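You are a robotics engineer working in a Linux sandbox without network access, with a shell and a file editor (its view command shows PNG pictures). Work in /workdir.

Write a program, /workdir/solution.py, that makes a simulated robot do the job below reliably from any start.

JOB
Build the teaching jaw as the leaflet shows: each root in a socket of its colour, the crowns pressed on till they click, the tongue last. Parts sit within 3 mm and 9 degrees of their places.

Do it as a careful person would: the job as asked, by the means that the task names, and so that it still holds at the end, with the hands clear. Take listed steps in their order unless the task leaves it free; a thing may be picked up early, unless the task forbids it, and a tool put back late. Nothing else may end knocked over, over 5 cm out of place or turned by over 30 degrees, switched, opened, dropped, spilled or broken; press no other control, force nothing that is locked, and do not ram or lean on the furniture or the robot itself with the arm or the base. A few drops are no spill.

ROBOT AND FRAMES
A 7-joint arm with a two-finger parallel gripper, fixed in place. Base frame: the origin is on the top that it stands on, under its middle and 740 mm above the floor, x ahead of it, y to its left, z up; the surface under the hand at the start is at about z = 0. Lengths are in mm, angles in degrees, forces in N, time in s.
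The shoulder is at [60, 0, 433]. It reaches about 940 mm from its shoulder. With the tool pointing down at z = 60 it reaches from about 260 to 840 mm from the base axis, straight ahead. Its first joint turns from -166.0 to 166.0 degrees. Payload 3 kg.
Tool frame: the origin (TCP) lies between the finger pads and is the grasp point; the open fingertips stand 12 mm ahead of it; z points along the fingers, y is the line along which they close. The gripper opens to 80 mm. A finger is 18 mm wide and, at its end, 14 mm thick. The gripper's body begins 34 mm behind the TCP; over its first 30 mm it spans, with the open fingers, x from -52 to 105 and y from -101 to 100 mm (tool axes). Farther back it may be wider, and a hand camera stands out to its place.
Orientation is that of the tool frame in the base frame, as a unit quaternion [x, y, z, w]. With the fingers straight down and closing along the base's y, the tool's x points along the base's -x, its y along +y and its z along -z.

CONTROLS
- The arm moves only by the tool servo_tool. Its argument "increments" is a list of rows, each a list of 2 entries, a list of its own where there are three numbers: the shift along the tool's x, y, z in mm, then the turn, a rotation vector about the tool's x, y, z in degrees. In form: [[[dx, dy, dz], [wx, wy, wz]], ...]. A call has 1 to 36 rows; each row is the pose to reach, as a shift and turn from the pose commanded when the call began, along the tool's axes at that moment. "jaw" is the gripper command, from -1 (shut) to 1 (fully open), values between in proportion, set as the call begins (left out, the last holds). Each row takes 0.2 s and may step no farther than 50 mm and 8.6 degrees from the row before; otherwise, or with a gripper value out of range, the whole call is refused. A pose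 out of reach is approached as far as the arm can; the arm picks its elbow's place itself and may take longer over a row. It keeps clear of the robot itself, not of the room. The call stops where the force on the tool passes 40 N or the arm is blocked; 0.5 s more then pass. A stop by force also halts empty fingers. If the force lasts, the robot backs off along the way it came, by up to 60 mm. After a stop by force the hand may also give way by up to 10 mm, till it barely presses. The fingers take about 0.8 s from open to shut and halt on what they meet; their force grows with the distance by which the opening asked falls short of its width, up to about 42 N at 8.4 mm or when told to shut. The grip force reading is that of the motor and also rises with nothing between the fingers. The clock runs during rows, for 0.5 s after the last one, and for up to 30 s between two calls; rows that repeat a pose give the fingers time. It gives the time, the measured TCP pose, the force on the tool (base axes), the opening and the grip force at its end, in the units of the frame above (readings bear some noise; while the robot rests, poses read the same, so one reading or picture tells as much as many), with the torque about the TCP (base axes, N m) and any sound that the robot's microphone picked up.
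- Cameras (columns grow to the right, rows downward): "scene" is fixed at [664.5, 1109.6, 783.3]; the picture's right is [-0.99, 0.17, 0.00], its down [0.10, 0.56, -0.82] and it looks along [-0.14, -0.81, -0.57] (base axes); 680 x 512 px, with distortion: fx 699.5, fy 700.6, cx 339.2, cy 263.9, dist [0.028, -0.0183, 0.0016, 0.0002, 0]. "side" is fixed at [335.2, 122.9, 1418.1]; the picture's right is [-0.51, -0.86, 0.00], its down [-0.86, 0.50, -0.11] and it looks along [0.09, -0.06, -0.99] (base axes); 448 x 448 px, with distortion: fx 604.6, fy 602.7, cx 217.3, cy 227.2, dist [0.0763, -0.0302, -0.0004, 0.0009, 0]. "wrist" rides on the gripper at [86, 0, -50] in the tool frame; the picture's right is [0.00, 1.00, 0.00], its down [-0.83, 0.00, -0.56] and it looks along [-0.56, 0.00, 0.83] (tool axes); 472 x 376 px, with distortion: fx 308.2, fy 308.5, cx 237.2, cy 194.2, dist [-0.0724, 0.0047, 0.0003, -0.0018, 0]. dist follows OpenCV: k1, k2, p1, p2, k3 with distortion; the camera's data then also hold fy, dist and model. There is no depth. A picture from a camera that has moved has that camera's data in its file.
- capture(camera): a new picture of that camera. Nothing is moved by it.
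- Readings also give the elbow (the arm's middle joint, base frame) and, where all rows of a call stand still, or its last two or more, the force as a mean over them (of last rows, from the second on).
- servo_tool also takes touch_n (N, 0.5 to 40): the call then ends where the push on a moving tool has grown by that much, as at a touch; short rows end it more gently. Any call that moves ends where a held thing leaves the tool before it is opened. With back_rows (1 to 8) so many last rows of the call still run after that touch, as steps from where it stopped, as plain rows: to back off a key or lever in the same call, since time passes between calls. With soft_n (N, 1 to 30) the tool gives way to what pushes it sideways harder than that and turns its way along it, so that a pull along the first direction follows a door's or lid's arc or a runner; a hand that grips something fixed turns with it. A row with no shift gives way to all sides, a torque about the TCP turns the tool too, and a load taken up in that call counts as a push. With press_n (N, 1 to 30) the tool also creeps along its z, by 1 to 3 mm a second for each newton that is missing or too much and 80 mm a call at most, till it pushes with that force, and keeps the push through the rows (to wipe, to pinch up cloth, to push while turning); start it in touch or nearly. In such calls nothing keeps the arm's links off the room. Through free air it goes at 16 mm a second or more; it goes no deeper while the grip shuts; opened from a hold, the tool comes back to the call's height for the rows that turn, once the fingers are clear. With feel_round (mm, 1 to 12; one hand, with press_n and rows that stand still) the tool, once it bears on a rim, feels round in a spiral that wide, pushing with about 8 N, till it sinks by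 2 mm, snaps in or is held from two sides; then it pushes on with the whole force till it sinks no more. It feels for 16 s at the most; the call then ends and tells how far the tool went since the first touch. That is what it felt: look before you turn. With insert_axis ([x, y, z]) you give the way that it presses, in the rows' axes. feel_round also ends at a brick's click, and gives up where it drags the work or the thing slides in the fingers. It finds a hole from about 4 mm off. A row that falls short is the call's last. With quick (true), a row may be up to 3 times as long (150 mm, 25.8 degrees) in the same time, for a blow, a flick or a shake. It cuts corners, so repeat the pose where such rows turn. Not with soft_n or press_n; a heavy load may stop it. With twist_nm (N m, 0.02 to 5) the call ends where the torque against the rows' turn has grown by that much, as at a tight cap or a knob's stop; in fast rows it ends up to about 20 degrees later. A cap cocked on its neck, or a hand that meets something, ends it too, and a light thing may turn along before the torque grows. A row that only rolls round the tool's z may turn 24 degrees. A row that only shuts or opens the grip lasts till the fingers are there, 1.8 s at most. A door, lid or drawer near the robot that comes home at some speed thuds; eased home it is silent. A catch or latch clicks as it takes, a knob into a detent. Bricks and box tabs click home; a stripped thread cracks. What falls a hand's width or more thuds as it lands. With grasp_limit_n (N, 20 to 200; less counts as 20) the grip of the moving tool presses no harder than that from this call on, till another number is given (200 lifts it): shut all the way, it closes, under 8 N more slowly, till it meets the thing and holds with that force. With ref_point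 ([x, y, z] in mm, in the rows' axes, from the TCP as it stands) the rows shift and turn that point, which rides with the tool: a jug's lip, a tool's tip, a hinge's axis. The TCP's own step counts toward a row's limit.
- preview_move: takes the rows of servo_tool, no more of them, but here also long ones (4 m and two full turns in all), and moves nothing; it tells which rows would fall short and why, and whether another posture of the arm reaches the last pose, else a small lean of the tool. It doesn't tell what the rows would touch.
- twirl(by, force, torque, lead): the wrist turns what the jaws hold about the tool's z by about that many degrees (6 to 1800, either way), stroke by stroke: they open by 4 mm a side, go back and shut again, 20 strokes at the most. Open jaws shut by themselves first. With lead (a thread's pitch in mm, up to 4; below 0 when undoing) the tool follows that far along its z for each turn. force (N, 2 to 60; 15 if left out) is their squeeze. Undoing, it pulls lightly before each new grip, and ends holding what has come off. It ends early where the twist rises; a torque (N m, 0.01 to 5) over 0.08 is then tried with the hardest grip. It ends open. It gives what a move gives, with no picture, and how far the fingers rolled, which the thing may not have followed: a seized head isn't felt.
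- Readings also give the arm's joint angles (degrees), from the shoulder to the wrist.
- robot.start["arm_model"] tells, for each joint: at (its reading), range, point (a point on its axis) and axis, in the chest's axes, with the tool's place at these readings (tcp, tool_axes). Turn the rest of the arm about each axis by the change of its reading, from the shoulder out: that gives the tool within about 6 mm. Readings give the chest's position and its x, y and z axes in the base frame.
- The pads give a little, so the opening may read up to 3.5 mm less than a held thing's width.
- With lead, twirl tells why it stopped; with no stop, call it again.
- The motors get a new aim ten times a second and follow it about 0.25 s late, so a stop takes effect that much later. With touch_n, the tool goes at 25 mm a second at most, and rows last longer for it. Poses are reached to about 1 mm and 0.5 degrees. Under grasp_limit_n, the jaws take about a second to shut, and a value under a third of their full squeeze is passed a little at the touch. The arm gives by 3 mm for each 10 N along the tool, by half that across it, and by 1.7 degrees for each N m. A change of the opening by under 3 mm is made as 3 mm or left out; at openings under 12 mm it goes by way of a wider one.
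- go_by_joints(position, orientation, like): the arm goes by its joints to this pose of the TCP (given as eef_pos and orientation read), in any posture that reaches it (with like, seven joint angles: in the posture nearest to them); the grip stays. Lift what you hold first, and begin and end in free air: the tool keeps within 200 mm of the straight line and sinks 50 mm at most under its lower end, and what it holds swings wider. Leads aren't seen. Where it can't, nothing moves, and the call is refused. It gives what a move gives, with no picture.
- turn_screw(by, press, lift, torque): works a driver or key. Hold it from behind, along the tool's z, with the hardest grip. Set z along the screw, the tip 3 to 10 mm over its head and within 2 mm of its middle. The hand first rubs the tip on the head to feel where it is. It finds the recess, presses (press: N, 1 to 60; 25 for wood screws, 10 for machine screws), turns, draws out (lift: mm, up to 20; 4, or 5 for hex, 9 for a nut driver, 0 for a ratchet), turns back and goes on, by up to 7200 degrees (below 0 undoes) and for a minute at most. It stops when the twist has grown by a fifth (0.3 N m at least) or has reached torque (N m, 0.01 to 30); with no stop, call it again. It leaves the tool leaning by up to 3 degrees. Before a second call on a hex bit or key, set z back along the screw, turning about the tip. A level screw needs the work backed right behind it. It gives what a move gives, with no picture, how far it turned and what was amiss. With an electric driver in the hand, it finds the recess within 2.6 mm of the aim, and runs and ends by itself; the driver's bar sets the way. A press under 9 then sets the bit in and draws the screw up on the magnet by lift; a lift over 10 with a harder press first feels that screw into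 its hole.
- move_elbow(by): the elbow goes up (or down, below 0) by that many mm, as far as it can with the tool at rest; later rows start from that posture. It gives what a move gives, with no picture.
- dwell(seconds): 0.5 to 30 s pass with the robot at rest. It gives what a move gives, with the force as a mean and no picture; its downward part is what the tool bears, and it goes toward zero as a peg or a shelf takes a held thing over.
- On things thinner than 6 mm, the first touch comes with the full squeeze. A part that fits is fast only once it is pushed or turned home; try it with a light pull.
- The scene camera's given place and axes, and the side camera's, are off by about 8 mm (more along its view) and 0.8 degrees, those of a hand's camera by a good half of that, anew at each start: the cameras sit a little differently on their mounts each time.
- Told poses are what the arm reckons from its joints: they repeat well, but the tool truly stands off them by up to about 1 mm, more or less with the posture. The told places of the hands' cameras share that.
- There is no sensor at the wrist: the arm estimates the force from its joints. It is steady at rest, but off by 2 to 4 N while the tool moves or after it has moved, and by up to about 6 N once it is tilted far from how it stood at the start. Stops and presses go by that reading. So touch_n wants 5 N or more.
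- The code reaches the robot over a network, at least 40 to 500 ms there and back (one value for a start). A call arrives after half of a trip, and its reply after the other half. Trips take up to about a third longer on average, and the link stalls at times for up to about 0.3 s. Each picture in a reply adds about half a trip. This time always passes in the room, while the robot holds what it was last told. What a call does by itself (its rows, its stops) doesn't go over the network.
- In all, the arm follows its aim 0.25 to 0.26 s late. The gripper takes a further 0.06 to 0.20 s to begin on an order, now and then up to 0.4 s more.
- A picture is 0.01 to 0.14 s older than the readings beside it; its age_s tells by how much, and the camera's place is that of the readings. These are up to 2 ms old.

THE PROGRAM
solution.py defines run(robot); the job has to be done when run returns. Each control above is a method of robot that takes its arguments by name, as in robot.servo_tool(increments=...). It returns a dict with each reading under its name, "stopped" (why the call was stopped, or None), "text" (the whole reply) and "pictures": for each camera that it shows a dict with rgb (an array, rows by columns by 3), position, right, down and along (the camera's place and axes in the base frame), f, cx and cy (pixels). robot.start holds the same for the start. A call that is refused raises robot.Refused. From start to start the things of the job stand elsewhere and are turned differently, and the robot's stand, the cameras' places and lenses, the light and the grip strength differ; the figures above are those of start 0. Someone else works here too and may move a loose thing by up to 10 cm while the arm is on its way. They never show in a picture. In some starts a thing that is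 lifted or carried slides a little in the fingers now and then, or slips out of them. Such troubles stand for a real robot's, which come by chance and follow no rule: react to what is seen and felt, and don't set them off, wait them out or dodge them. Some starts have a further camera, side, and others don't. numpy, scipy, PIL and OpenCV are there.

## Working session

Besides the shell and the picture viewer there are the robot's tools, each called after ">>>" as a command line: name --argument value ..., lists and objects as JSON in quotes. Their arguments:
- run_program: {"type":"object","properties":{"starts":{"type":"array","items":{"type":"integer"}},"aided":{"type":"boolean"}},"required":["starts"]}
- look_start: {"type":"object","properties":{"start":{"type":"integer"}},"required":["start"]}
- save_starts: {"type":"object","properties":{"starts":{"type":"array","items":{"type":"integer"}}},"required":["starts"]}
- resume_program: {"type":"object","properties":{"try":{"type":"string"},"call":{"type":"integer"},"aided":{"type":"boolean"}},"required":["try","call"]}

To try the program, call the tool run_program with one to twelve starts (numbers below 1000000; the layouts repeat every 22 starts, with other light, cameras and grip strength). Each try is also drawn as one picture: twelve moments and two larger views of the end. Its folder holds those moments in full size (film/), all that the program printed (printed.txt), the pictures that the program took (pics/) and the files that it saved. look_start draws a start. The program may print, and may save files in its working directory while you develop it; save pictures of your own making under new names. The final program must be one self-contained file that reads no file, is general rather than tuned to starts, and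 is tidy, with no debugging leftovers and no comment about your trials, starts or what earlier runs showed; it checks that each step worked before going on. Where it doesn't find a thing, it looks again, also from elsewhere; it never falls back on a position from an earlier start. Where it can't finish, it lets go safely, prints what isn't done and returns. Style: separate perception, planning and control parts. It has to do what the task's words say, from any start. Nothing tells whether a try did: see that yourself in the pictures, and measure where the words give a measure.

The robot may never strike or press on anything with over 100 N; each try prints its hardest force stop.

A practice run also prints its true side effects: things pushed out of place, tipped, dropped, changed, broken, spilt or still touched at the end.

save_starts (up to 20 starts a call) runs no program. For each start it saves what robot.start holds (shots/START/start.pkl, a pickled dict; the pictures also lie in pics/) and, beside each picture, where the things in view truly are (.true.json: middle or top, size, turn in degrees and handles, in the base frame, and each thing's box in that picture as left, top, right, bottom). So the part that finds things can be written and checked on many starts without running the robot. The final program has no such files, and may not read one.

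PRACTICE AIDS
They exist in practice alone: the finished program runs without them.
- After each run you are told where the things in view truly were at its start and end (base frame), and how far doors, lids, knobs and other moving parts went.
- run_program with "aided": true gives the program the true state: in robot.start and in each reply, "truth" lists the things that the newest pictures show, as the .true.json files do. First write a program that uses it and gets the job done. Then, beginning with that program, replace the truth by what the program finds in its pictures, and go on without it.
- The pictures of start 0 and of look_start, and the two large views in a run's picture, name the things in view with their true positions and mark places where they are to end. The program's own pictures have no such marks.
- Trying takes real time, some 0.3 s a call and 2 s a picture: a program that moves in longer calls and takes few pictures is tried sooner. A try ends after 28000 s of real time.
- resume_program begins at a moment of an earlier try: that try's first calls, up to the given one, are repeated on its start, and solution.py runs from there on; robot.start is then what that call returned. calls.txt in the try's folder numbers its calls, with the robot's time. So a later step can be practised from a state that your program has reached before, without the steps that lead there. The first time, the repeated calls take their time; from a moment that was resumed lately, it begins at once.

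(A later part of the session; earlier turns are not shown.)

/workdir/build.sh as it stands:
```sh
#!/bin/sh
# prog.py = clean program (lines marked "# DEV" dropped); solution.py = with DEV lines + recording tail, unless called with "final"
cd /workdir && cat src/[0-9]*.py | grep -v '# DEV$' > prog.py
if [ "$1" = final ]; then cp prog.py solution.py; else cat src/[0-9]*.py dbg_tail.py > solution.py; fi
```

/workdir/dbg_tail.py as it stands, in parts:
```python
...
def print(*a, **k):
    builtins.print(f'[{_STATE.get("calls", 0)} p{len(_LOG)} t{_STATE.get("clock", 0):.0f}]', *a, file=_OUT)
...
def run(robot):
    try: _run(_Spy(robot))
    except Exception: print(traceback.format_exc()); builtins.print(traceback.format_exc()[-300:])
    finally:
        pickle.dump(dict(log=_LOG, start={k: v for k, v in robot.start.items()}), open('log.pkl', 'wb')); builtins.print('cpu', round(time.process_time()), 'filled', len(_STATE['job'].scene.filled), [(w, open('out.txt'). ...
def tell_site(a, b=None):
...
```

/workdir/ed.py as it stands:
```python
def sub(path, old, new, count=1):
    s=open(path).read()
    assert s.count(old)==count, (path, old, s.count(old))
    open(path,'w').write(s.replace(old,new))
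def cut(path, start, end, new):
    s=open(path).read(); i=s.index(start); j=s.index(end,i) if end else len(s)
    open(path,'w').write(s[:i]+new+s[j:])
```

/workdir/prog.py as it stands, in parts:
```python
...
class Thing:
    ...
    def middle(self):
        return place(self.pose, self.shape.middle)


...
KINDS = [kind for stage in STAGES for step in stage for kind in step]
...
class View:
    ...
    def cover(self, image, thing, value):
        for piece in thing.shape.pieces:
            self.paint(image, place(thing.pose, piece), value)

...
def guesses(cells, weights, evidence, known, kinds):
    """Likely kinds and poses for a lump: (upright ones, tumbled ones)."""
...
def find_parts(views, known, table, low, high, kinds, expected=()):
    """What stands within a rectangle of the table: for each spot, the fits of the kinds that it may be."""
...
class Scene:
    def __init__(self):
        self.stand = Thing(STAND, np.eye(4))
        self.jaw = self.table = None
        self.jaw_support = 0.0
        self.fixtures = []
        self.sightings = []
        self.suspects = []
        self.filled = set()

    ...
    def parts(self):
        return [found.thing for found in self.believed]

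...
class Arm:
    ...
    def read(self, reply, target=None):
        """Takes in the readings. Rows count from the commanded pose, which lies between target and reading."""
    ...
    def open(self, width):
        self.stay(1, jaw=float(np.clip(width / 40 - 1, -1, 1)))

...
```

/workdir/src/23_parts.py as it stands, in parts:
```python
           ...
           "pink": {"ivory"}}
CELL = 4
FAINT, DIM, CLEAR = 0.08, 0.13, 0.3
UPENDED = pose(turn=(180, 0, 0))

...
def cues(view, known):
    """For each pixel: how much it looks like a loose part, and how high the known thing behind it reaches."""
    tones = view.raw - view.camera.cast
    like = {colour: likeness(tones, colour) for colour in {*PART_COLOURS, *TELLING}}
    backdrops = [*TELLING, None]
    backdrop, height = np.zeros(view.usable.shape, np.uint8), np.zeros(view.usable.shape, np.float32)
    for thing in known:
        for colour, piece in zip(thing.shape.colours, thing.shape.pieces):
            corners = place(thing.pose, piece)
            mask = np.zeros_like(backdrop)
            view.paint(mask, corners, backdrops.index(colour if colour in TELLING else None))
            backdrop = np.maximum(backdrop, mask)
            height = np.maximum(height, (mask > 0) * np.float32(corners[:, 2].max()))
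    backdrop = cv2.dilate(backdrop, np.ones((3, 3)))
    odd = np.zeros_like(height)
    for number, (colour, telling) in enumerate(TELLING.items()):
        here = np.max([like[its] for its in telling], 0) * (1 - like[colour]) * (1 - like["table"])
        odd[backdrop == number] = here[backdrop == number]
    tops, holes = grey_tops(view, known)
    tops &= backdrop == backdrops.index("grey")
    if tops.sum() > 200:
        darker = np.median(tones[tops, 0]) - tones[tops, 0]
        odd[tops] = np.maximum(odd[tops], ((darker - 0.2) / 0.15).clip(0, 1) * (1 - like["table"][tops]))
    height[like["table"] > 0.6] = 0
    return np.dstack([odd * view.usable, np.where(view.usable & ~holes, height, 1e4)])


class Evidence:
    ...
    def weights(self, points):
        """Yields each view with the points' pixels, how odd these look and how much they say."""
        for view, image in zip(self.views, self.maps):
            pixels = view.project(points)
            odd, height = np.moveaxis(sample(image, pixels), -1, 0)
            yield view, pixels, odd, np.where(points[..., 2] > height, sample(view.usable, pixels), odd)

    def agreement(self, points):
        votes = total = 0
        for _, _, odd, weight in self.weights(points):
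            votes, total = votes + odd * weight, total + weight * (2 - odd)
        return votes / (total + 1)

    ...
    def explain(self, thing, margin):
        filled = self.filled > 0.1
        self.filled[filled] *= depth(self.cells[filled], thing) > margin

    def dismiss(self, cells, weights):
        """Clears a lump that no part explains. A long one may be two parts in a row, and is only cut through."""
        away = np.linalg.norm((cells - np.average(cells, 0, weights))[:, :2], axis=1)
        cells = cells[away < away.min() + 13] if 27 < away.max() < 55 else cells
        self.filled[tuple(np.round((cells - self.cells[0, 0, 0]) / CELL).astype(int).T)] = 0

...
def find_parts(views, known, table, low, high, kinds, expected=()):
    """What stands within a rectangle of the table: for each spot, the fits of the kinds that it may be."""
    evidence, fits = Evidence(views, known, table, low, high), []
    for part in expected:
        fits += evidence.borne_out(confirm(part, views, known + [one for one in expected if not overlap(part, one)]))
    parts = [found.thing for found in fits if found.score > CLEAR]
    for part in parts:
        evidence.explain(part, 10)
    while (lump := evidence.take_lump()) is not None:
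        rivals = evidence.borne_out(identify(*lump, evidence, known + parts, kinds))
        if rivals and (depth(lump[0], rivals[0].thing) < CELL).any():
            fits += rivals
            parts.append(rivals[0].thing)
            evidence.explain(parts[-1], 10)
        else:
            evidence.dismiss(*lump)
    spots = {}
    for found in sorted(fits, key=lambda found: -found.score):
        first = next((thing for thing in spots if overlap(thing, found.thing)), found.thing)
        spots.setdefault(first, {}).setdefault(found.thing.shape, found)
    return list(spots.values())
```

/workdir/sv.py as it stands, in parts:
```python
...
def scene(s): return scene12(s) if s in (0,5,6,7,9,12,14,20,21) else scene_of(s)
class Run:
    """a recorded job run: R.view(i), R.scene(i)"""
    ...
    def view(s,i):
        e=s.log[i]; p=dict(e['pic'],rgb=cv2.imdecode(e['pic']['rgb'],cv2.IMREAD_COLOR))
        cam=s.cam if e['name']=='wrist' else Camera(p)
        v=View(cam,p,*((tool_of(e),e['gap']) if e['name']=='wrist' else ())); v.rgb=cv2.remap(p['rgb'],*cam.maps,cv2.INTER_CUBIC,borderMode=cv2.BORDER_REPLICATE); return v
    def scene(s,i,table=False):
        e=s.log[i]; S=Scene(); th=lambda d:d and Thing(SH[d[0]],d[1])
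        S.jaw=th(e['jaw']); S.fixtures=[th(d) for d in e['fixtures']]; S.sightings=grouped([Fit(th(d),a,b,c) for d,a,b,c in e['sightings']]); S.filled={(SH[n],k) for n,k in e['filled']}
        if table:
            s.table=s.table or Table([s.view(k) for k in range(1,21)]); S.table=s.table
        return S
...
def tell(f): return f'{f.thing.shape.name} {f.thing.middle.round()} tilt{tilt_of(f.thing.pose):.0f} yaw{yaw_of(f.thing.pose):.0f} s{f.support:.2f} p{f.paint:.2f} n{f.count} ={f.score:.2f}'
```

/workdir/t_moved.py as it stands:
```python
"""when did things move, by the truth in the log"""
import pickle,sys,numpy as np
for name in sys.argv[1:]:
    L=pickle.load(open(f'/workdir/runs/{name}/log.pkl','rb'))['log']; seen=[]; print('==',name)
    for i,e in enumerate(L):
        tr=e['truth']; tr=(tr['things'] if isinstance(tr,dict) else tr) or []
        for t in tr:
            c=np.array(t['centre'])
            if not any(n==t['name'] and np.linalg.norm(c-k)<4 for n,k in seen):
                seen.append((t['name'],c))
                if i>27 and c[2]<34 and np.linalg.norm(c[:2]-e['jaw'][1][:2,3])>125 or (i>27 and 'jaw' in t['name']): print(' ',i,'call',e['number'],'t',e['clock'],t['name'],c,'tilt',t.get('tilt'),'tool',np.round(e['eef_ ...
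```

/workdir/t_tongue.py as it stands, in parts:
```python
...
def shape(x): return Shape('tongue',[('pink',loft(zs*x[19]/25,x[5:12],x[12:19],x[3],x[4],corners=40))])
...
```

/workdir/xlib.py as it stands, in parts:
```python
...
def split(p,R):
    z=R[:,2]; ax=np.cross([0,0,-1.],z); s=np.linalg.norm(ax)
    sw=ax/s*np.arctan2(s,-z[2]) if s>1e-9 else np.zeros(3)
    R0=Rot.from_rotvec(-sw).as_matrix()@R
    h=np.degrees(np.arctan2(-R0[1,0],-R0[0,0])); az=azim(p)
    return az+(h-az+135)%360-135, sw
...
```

View /workdir/v/a.png

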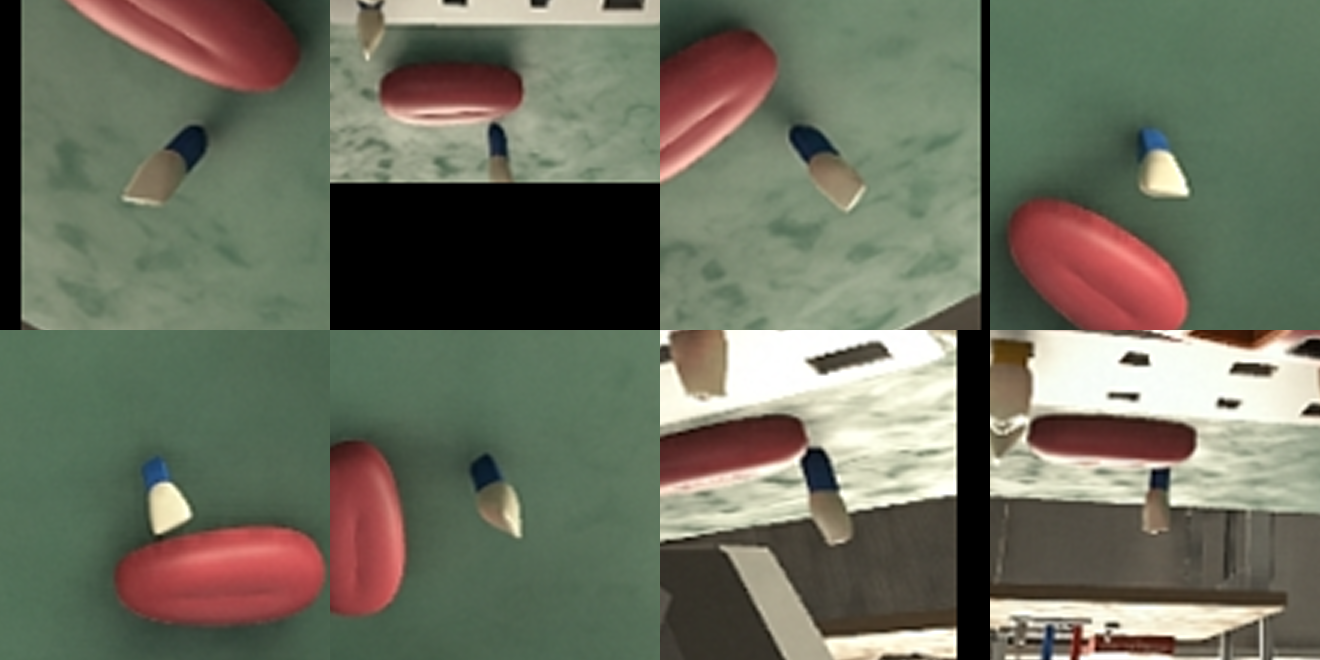

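```bash
cd /workdir && cat > t_tmp.py <<'EOF'
from sv import *
import prog
name,c=sys.argv[1],np.array(eval(sys.argv[2]),float)
R=Run(name); n=next(i for i,e in enumerate(R.log) if e['sightings']); S=R.scene(n,True); V=[R.view(i) for i in range(1,n)]
_id=prog.identify
def ident(cells,weights,ev,known,kinds):
    r=_id(cells,weights,ev,known,kinds)
    up,tu=guesses(cells,weights,ev,known,kinds)
    print('lump',len(cells),cells.min(0),cells.max(0),np.average(cells,0,weights).round(),[tell(f) for f in r], 'guesses',sorted({(t.shape.name,*np.round(t.middle[:2]/4)*4) for t in up}).__repr__().replace('np.float64','')[:300]); return r
prog.identify=ident
out=prog.find_parts(V,S.standing,S.table,c[:2]-130,c[:2]+130,KINDS)
EOF
OMP_NUM_THREADS=1 python t_tmp.py 022_start53 "(191,-234,25)" | cut -c1-520; echo; OMP_NUM_THREADS=1 python t_tmp.py 022_start57 "(267,-105,24)" | cut -c1-520
```

```text
lump 5158 [ 161. -252.    2.] [ 277. -108.   66.] [ 214. -174.   25.] ['tongue [ 209. -166.   13.] tilt0 yaw50 s0.39 p0.72 n594 =0.26'] guesses [('tongue', (208.0), (-164.0)), ('tongue', (208.0), (-160.0)), ('tongue', (212.0), (-164.0)), ('tongue', (212.0), (-160.0)), ('tongue', (216.0), (-160.0))]
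lump 2225 [ 153. -268.    2.] [ 281. -136.   66.] [ 219. -196.   41.] [] guesses [('incisor', (208.0), (-212.0)), ('steel crown', (224.0), (-212.0)), ('steel crown', (228.0), (-212.0)), ('tongue', (212.0), (-188.0)), ('tongue', (216.0), (-188.0)), ('tongue', (220.0), (-188.0)), ('tongue', (224.0), (-188.0)), ('white crown', (232.0), (-212.0))]
lump 234 [  61. -140.   30.] [ 141. -108.   58.] [  87. -117.   45.] [] guesses [('implant', (68.0), (-120.0)), ('implant', (68.0), (-116.0))]
lump 92 [  61. -140.   30.] [  77. -112.   46.] [  66. -123.   40.] [] guesses [('implant', (60.0), (-124.0))]
lump 64 [ 101. -120.   46.] [ 141. -108.   58.] [ 122. -112.   53.] [] guesses []
lump 261 [ 189. -136.   14.] [ 269. -108.   66.] [ 227. -123.   44.] [] guesses [('tongue', (212.0), (-136.0)), ('tongue', (212.0), (-132.0)), ('tongue', (212.0), (-128.0)), ('tongue', (216.0), (-132.0)), ('tongue', (220.0), (-136.0)), ('tongue', (220.0), (-132.0)), ('tongue', (220.0), (-120.0))]
lump 69 [ 225. -132.   58.] [ 269. -108.   66.] [ 251. -122.   63.] [] guesses []
lump 12 [ 225. -112.   58.] [ 241. -108.   66.] [ 234. -109.   63.] [] guesses []
lump 67 [ 189. -136.   22.] [ 213. -112.   62.] [ 204. -124.   37.] [] guesses [('implant', (192.0), (-116.0)), ('implant', (192.0), (-112.0)), ('steel crown', (192.0), (-112.0)), ('steel crown', (196.0), (-112.0)), ('tongue', (196.0), (-128.0)), ('tongue', (200.0), (-124.0)), ('tongue', (204.0), (-136.0)), ('tongue', (204.0), (-128.0)), ('tongue', (204.0), (-124.0)), ('tongue
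lump 34 [  85. -360.   26.] [ 101. -336.   54.] [  94. -351.   41.] [] guesses [('implant', (84.0), (-364.0)), ('implant', (84.0), (-360.0)), ('steel crown', (84.0), (-364.0)), ('steel crown', (84.0), (-360.0))]

lump 369 [373. -75.   2.] [393. -43.  54.] [387. -59.  24.] ['premolar [388. -59.  24.] tilt0 yaw2 s0.37 p0.55 n385 =0.18'] guesses [('gold crown', (388.0), (-60.0)), ('premolar', (388.0), (-60.0))]
lump 3119 [ 161. -135.    2.] [309.  -3.  66.] [236. -56.  27.] [] guesses [('tongue', (212.0), (-32.0)), ('tongue', (212.0), (-28.0)), ('tongue', (212.0), (-24.0))]
lump 117 [385.  -3.   2.] [393.  21.  46.] [390.  11.  25.] ['premolar stump [393.  12.  19.] tilt0 yaw122 s0.43 p0.51 n312 =0.19'] guesses [('premolar stump', (392.0), (16.0))]
lump 598 [145. -15.   2.] [229.  21.  50.] [191.   9.  14.] ['tongue [196. -12.  13.] tilt0 yaw41 s0.31 p0.46 n505 =0.13'] guesses [('tongue', (188.0), (0.0)), ('tongue', (192.0), (-4.0)), ('tongue', (192.0), (0.0)), ('tongue', (196.0), (-4.0))]
lump 130 [ 137. -127.   30.] [153. -35.  58.] [140. -68.  51.] [] guesses [('implant', (132.0), (-72.0)), ('implant', (136.0), (-72.0)), ('implant', (140.0), (-72.0))]
lump 300 [ 137. -235.   30.] [ 197. -183.   66.] [ 151. -223.   54.] [] guesses [('implant', (136.0), (-236.0))]
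lump 104 [ 137. -235.   46.] [ 197. -183.   66.] [ 157. -216.   58.] [] guesses []
lump 115 [ 181. -111.   50.] [225. -35.  66.] [203. -79.  63.] [] guesses []
lump 34 [ 205. -111.   54.] [225. -87.  66.] [216. -99.  64.] [] guesses []
lump 42 [377. -67.  62.] [393. -35.  66.] [386. -47.  64.] [] guesses []
lump 38 [ 161. -235.   46.] [ 197. -227.   66.] [ 175. -233.   57.] [] guesses []
lump 20 [ 137. -235.   30.] [ 141. -231.   58.] [ 138. -234.   45.] [] guesses [('implant', (136.0), (-236.0)), ('implant', (136.0), (-232.0)), ('implant', (140.0), (-236.0))]
lump 33 [ 137. -215.   46.] [ 153. -183.   66.] [ 139. -200.   58.] [] guesses []
lump 54 [205.   1.  22.] [229.  21.  50.] [217.   9.  33.] [] guesses [('premolar stump', (228.0), (4.0)), ('premolar stump', (228.0), (8.0)), ('tongue', (204.0), (4.0)), ('tongue', (212.0), (8.0)), ('tongue', (212.0), (20.0)), ('tongue', (216.0), (4.0)), ('tongue', (216.0), (8.0)), ('tongue', (224.0), (16.0))]
lump 3 [ 137. -235.   66.] [ 141. -231.   66.] [ 138. -234.   66.] [] guesses []
lump 45 [181. -71.  50.] [205. -35.  66.] [193. -58.  61.] [] guesses []
```

```bash
cd /workdir && cat > t_ed.py <<'EOF'
from ed import *
sub('src/23_parts.py','''    def dismiss(self, cells, weights):''','''    def account_for(self, part):
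        """Takes a found part out of the evidence, with the cells behind and before it that it made seem filled."""
        for view, image in zip(self.views, self.maps):
            silhouette = np.zeros_like(view.usable)
            view.cover(silhouette, part, 1)
            image[cv2.dilate(silhouette, np.ones((3, 3))) > 0] = 0, MUTE
        self.explain(part, 10)
        filled = self.filled > 0.1
        self.filled[filled] = np.minimum(self.filled[filled], self.agreement(self.cells[filled]))

    def dismiss(self, cells, weights):''')
sub('src/23_parts.py','evidence.explain(part, 10)\n    while','evidence.account_for(part)\n    while')
sub('src/23_parts.py','evidence.explain(parts[-1], 10)','evidence.account_for(parts[-1])')
sub('src/23_parts.py','np.where(view.usable & ~holes, height, 1e4)','np.where(view.usable & ~holes, height, MUTE)')
sub('src/23_parts.py','CELL = 4\n','CELL = 4\nMUTE = 1e4  # the height given to pixels that tell nothing about any cell\n')
EOF
python t_ed.py && ./build.sh && (OMP_NUM_THREADS=1 timeout 570 python t_surv.py 022_start{53,46,48,51,54,55} 019_start{50,43} > o1.txt 2>&1 &
OMP_NUM_THREADS=1 timeout 570 python t_surv.py 022_start{57,56,58,59,60,61} 019_start{44,45} > o2.txt 2>&1; wait); cat o1.txt o2.txt | cut -c1-170
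```

```text
022_start53 100s 22 dropped [0.17, 0.1] min 0.14 {}
022_start46 83s 24 dropped [0.22, 0.12, 0.09, 0.08] min 0.15 {}
022_start48
97s
21
dropped
[0.15]
min
0.08
{}
  ODD steel crown [ 230. -642.   10.] tilt0 yaw64 s0.16 p0.79 n69 =0.08
022_start51
88s
22
dropped
[0.22, 0.08]
min
0.1
{}
  ODD white crown [708. 435.  12.] tilt33 yaw69 s0.31 p0.74 n361 =0.21
  ODD steel crown [832. 203.  10.] tilt0 yaw131 s0.23 p0.53 n182 =0.10
022_start54
73s
22
dropped
[0.24, 0.09]
min
0.17
{}
  ODD gold crown [821. 186.   6.] tilt6 yaw-128 s0.49 p0.69 n508 =0.32
022_start55 89s 27 dropped [0.12, 0.11, 0.11, 0.1] min 0.08 {}
022_start57
99s
19
dropped
[]
min
0.09
{'molar': 1}
  ODD tongue [197. -12.  13.] tilt0 yaw41 s0.32 p0.52 n495 =0.15
  ODD steel crown [403. 510.  10.] tilt0 yaw126 s0.24 p0.62 n202 =0.12
  MISS model molar [267.0, -105.0, 24.0] tilt0
022_start56 100s 28 dropped [0.12, 0.12, 0.1, 0.1] min 0.13 {}
022_start58
75s
23
dropped
[0.15, 0.1, 0.08]
min
0.11
{}
  BAD implant [425. 342.  13.] tilt52 yaw13 s0.19 p0.72 n299 =0.12 true model implant d3.2 tilt74
022_start59 93s 20 dropped [] min 0.12 {}
022_start60
80s
20
dropped
[]
min
0.12
{}
  ODD steel crown [367. 639.  10.] tilt0 yaw-178 s0.29 p0.63 n192 =0.15
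022_start61 88s 21 dropped [0.09] min 0.17 {}
```

```bash
cd /workdir && cp src/23_parts.py bak/23_parts_a.py && cat > t_ed.py <<'EOF'
from ed import *
cut('src/23_parts.py','    def dismiss(self, cells, weights):','        self.filled[tuple(np.round','''    def dismiss(self, cells, weights):
        """Clears a lump that no part explains. A long one may be two parts in a row, and is only cut through."""
        away = np.linalg.norm((cells - np.average(cells, 0, weights))[:, :2], axis=1)
        if away.max() > 27 and (away.max() < 55 or weights.max() > 0.7):
            cells = cells[away < away.min() + max(13, 0.35 * away.max())]
''')
EOF
python t_ed.py && ./build.sh && (OMP_NUM_THREADS=1 timeout 575 python t_surv.py 022_start{53,46,48,51,54,55}  > o1.txt 2>&1 &
OMP_NUM_THREADS=1 timeout 575 python t_surv.py 022_start{57,56,58,59,60} 019_start50 > o2.txt 2>&1; wait); cat o1.txt o2.txt | tr '\n' ' ' | sed 's/\(0[12][29]_start\)/\n\1/g' | cut -c1-330
```

```text
022_start53 140s 26 dropped [0.15, 0.13, 0.09, 0.08] min 0.14 {} 
022_start46 134s 24 dropped [0.22, 0.17, 0.15, 0.12] min 0.15 {} 
022_start48 110s 21 dropped [0.15] min 0.08 {}   ODD steel crown [ 230. -642.   10.] tilt0 yaw64 s0.16 p0.79 n69 =0.08 
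022_start51 131s 24 dropped [0.22, 0.18, 0.09, 0.08] min 0.1 {}   ODD white crown [708. 435.  12.] tilt33 yaw69 s0.31 p0.74 n361 =0.21   ODD steel crown [832. 203.  10.] tilt0 yaw131 s0.23 p0.53 n182 =0.10 
022_start57 106s 22 dropped [0.1, 0.08] min 0.09 {}   ODD steel crown [403. 510.  10.] tilt0 yaw126 s0.24 p0.62 n202 =0.12 
022_start56 121s 28 dropped [0.12, 0.12, 0.12, 0.1] min 0.13 {} 
022_start58 110s 23 dropped [0.15, 0.1, 0.08] min 0.11 {}   BAD implant [425. 342.  13.] tilt52 yaw13 s0.19 p0.72 n299 =0.12 true model implant d3.2 tilt74 
022_start59 133s 21 dropped [0.08] min 0.12 {} 
```

```bash
cd /workdir && cat > build.sh <<'EOF'
#!/bin/sh
# prog.py = clean program (lines marked "# DEV" dropped); solution.py = with DEV lines + recording tail, unless called with "final"
cd /workdir && python - "$1" <<'PY'
import glob, sys
text = "\n\n\n".join(open(f).read().strip("\n") for f in sorted(glob.glob("src/[0-9]*.py"))) + "\n"
clean = "".join(line for line in text.splitlines(True) if not line.rstrip().endswith("# DEV"))
open("prog.py", "w").write(clean)
open("solution.py", "w").write(clean if sys.argv[1] == "final" else text + open("dbg_tail.py").read())
PY
EOF
./build.sh && cat > t_lint.py <<'EOF'
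import ast,re,collections
src=open('/workdir/prog.py').read(); T=ast.parse(src)
print('lines',src.count('\n'),'long',[i+1 for i,l in enumerate(src.split('\n')) if len(l)>120],'3 blank',src.count('\n\n\n\n'),'prints',src.count('print('))
words=collections.Counter(re.findall(r'\w+',src))
for n in ast.walk(T):
    names=[]
    if isinstance(n,(ast.FunctionDef,ast.ClassDef)): names=[n.name]
    if isinstance(n,(ast.Import,ast.ImportFrom)): names=[a.name for a in n.names]
    if isinstance(n,ast.Name) and isinstance(n.ctx,ast.Store): names=[n.id]
    if isinstance(n,ast.Attribute) and isinstance(n.ctx,ast.Store): names=[n.attr]
    for k in names:
        if words[k]<2 and not k.startswith('_'): print('unused',k,n.lineno)
    if isinstance(n,ast.FunctionDef):
        st={m.id for m in ast.walk(n) if isinstance(m,ast.Name) and isinstance(m.ctx,ast.Store)}|{a.arg for a in n.args.args}
        ld={m.id for m in ast.walk(n) if isinstance(m,ast.Name) and isinstance(m.ctx,ast.Load)}
        if st-ld-{'_','self'}: print('local',n.name,st-ld-{'_','self'})
import builtins
defined={n.id for n in ast.walk(T) if isinstance(n,ast.Name) and isinstance(n.ctx,ast.Store)}|{n.name for n in ast.walk(T) if isinstance(n,(ast.FunctionDef,ast.ClassDef))}|{a.arg for a in ast.walk(T) if isinstance(a,ast.arg)}|{a.asname or a.name for a in ast.walk(T) if isinstance(a,ast.alias)}|set(dir(builtins))|{h.name for h in ast.walk(T) if isinstance(h,ast.ExceptHandler)}
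print('undefined',{n.id for n in ast.walk(T) if isinstance(n,ast.Name)}-defined)
for h in ast.walk(T):
    if isinstance(h,ast.ExceptHandler) and h.name and h.name not in {m.id for m in ast.walk(h) if isinstance(m,ast.Name)}: print('unused except name',h.name,h.lineno)
EOF
python t_lint.py; grep -n "# DEV" src/*.py | cut -c1-110; sed -n '/def lay/,/def push_home/p' prog.py
```

```text
lines 2360 long [] 3 blank 0 prints 2
unused numpy 12
undefined set()
unused except name setback 2321
src/24_scene.py:100:        print("   jaw", f"{found.support:.2f}/{self.jaw_support:.2f} n{found.count} shift 
src/24_scene.py:117:        print("   seating", kind.name, number, f"{best.support:.2f} {best.paint:.2f} n{bes
src/24_scene.py:135:            print("   unmoved", thing.shape.name, f"{again.support:.2f} n{again.count}", n
src/24_scene.py:172:    tell = lambda f: f"{f.score:.2f} {((f.thing.pose - part.pose)[:3, 3] @ axes).round(1)}
src/24_scene.py:173:    print("   hold", tell(found))  # DEV
src/24_scene.py:177:        print("   loose", tell(slid))  # DEV
src/50_job.py:80:                print("   STOPPED", stopped)  # DEV
src/50_job.py:84:        print("   NO ROUTE", roads.stops[0], posture.round())  # DEV
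src/50_job.py:146:            print("   find jaw", found, np.round(difference(before, scene.jaw.pose), 1), f"{
src/50_job.py:177:        print("survey", [(k.name, len(k.seats) - len(scene.loose(k))) for k in KINDS if scen
src/50_job.py:202:        print("   about", spot.round(), [len(scene.loose(kind)) for kind in kinds])  # DEV
src/50_job.py:217:                print("   search", centre.round(), [len(scene.loose(kind)) for kind in kinds
src/50_job.py:231:        print("   close", f"{found.support:.2f} {found.paint:.2f} n{found.count} ={found.sco
src/50_job.py:249:        print("DRAG", part.shape.name, part.middle.round(), way.round(), tell_site(source, t
src/50_job.py:271:        print("   hover", f"{still.support:.2f} {still.paint:.2f} {still.count}", np.round(d
src/50_job.py:279:            print("   grip", arm.gap, round(grasp.width, 1))  # DEV
src/50_job.py:282:        print("   grip", arm.gap, round(grasp.width, 1))  # DEV
src/50_job.py:315:            print("   short", round(arm.pose[2, 3] - tool[2, 3], 1), (arm.pose - tool)[:2, 3
src/50_job.py:353:        print("   THUMB", clicked, (arm.pose - touch)[:3, 3].round(1))  # DEV
src/50_job.py:386:                print("JAM", kind.name)  # DEV
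src/50_job.py:396:            print("   replanned", tell_site(target))  # DEV
src/50_job.py:400:        print(part.shape.name, part.middle.round(1), f"yaw {yaw_of(part.pose):.0f} tilt {til
src/50_job.py:428:                print("NOT HOME", kind.name, seat)  # DEV
src/50_job.py:442:            print("   leeway", leeway) if leeway else None  # DEV
src/50_job.py:468:            print("SETBACK", setback)  # DEV
    def lay(self, target, tool):
        """Lowers the part, feeling round if it catches on a rim; tells whether it is down."""
        arm, kind = self.arm, self.held.shape

        def short():
            return arm.pose[2, 3] - tool[2, 3]

        arm.clicked, drop, allowed = False, 0, 6
        if kind.rooted and target.seat is not None:
            drop = target.rest[2, 3] - ROOT_FOOT
            allowed = max(12 - drop, 3)
            self.enter(target, shifted(tool, UP))
        elif self.enter(target, shifted(tool, 4 * UP)):
            arm.feel(shifted(tool, -1.5 * UP), 6)
        self.check_hold()
        if target.seat is not None and drop < 1 and allowed < short() < 27:
            arm.press(12, feel_round=4)
            self.check_hold()
        return arm.clicked or short() < allowed

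    def push_home(self):
```

```bash
cd /workdir && cat > t_ed.py <<'EOF'
from ed import *
sub('src/50_job.py','''            print("SETBACK", setback)  # DEV
''','''            print(f"Setback: {setback}.")
''')
sub('dbg_tail.py',"'SETBACK'","'Setback'")
EOF
python t_ed.py && ./build.sh && python t_lint.py && rm -rf bak/src_023 && cp -r src bak/src_023
```

```text
lines 2361 long [] 3 blank 0 prints 3
unused numpy 12
undefined set()
```

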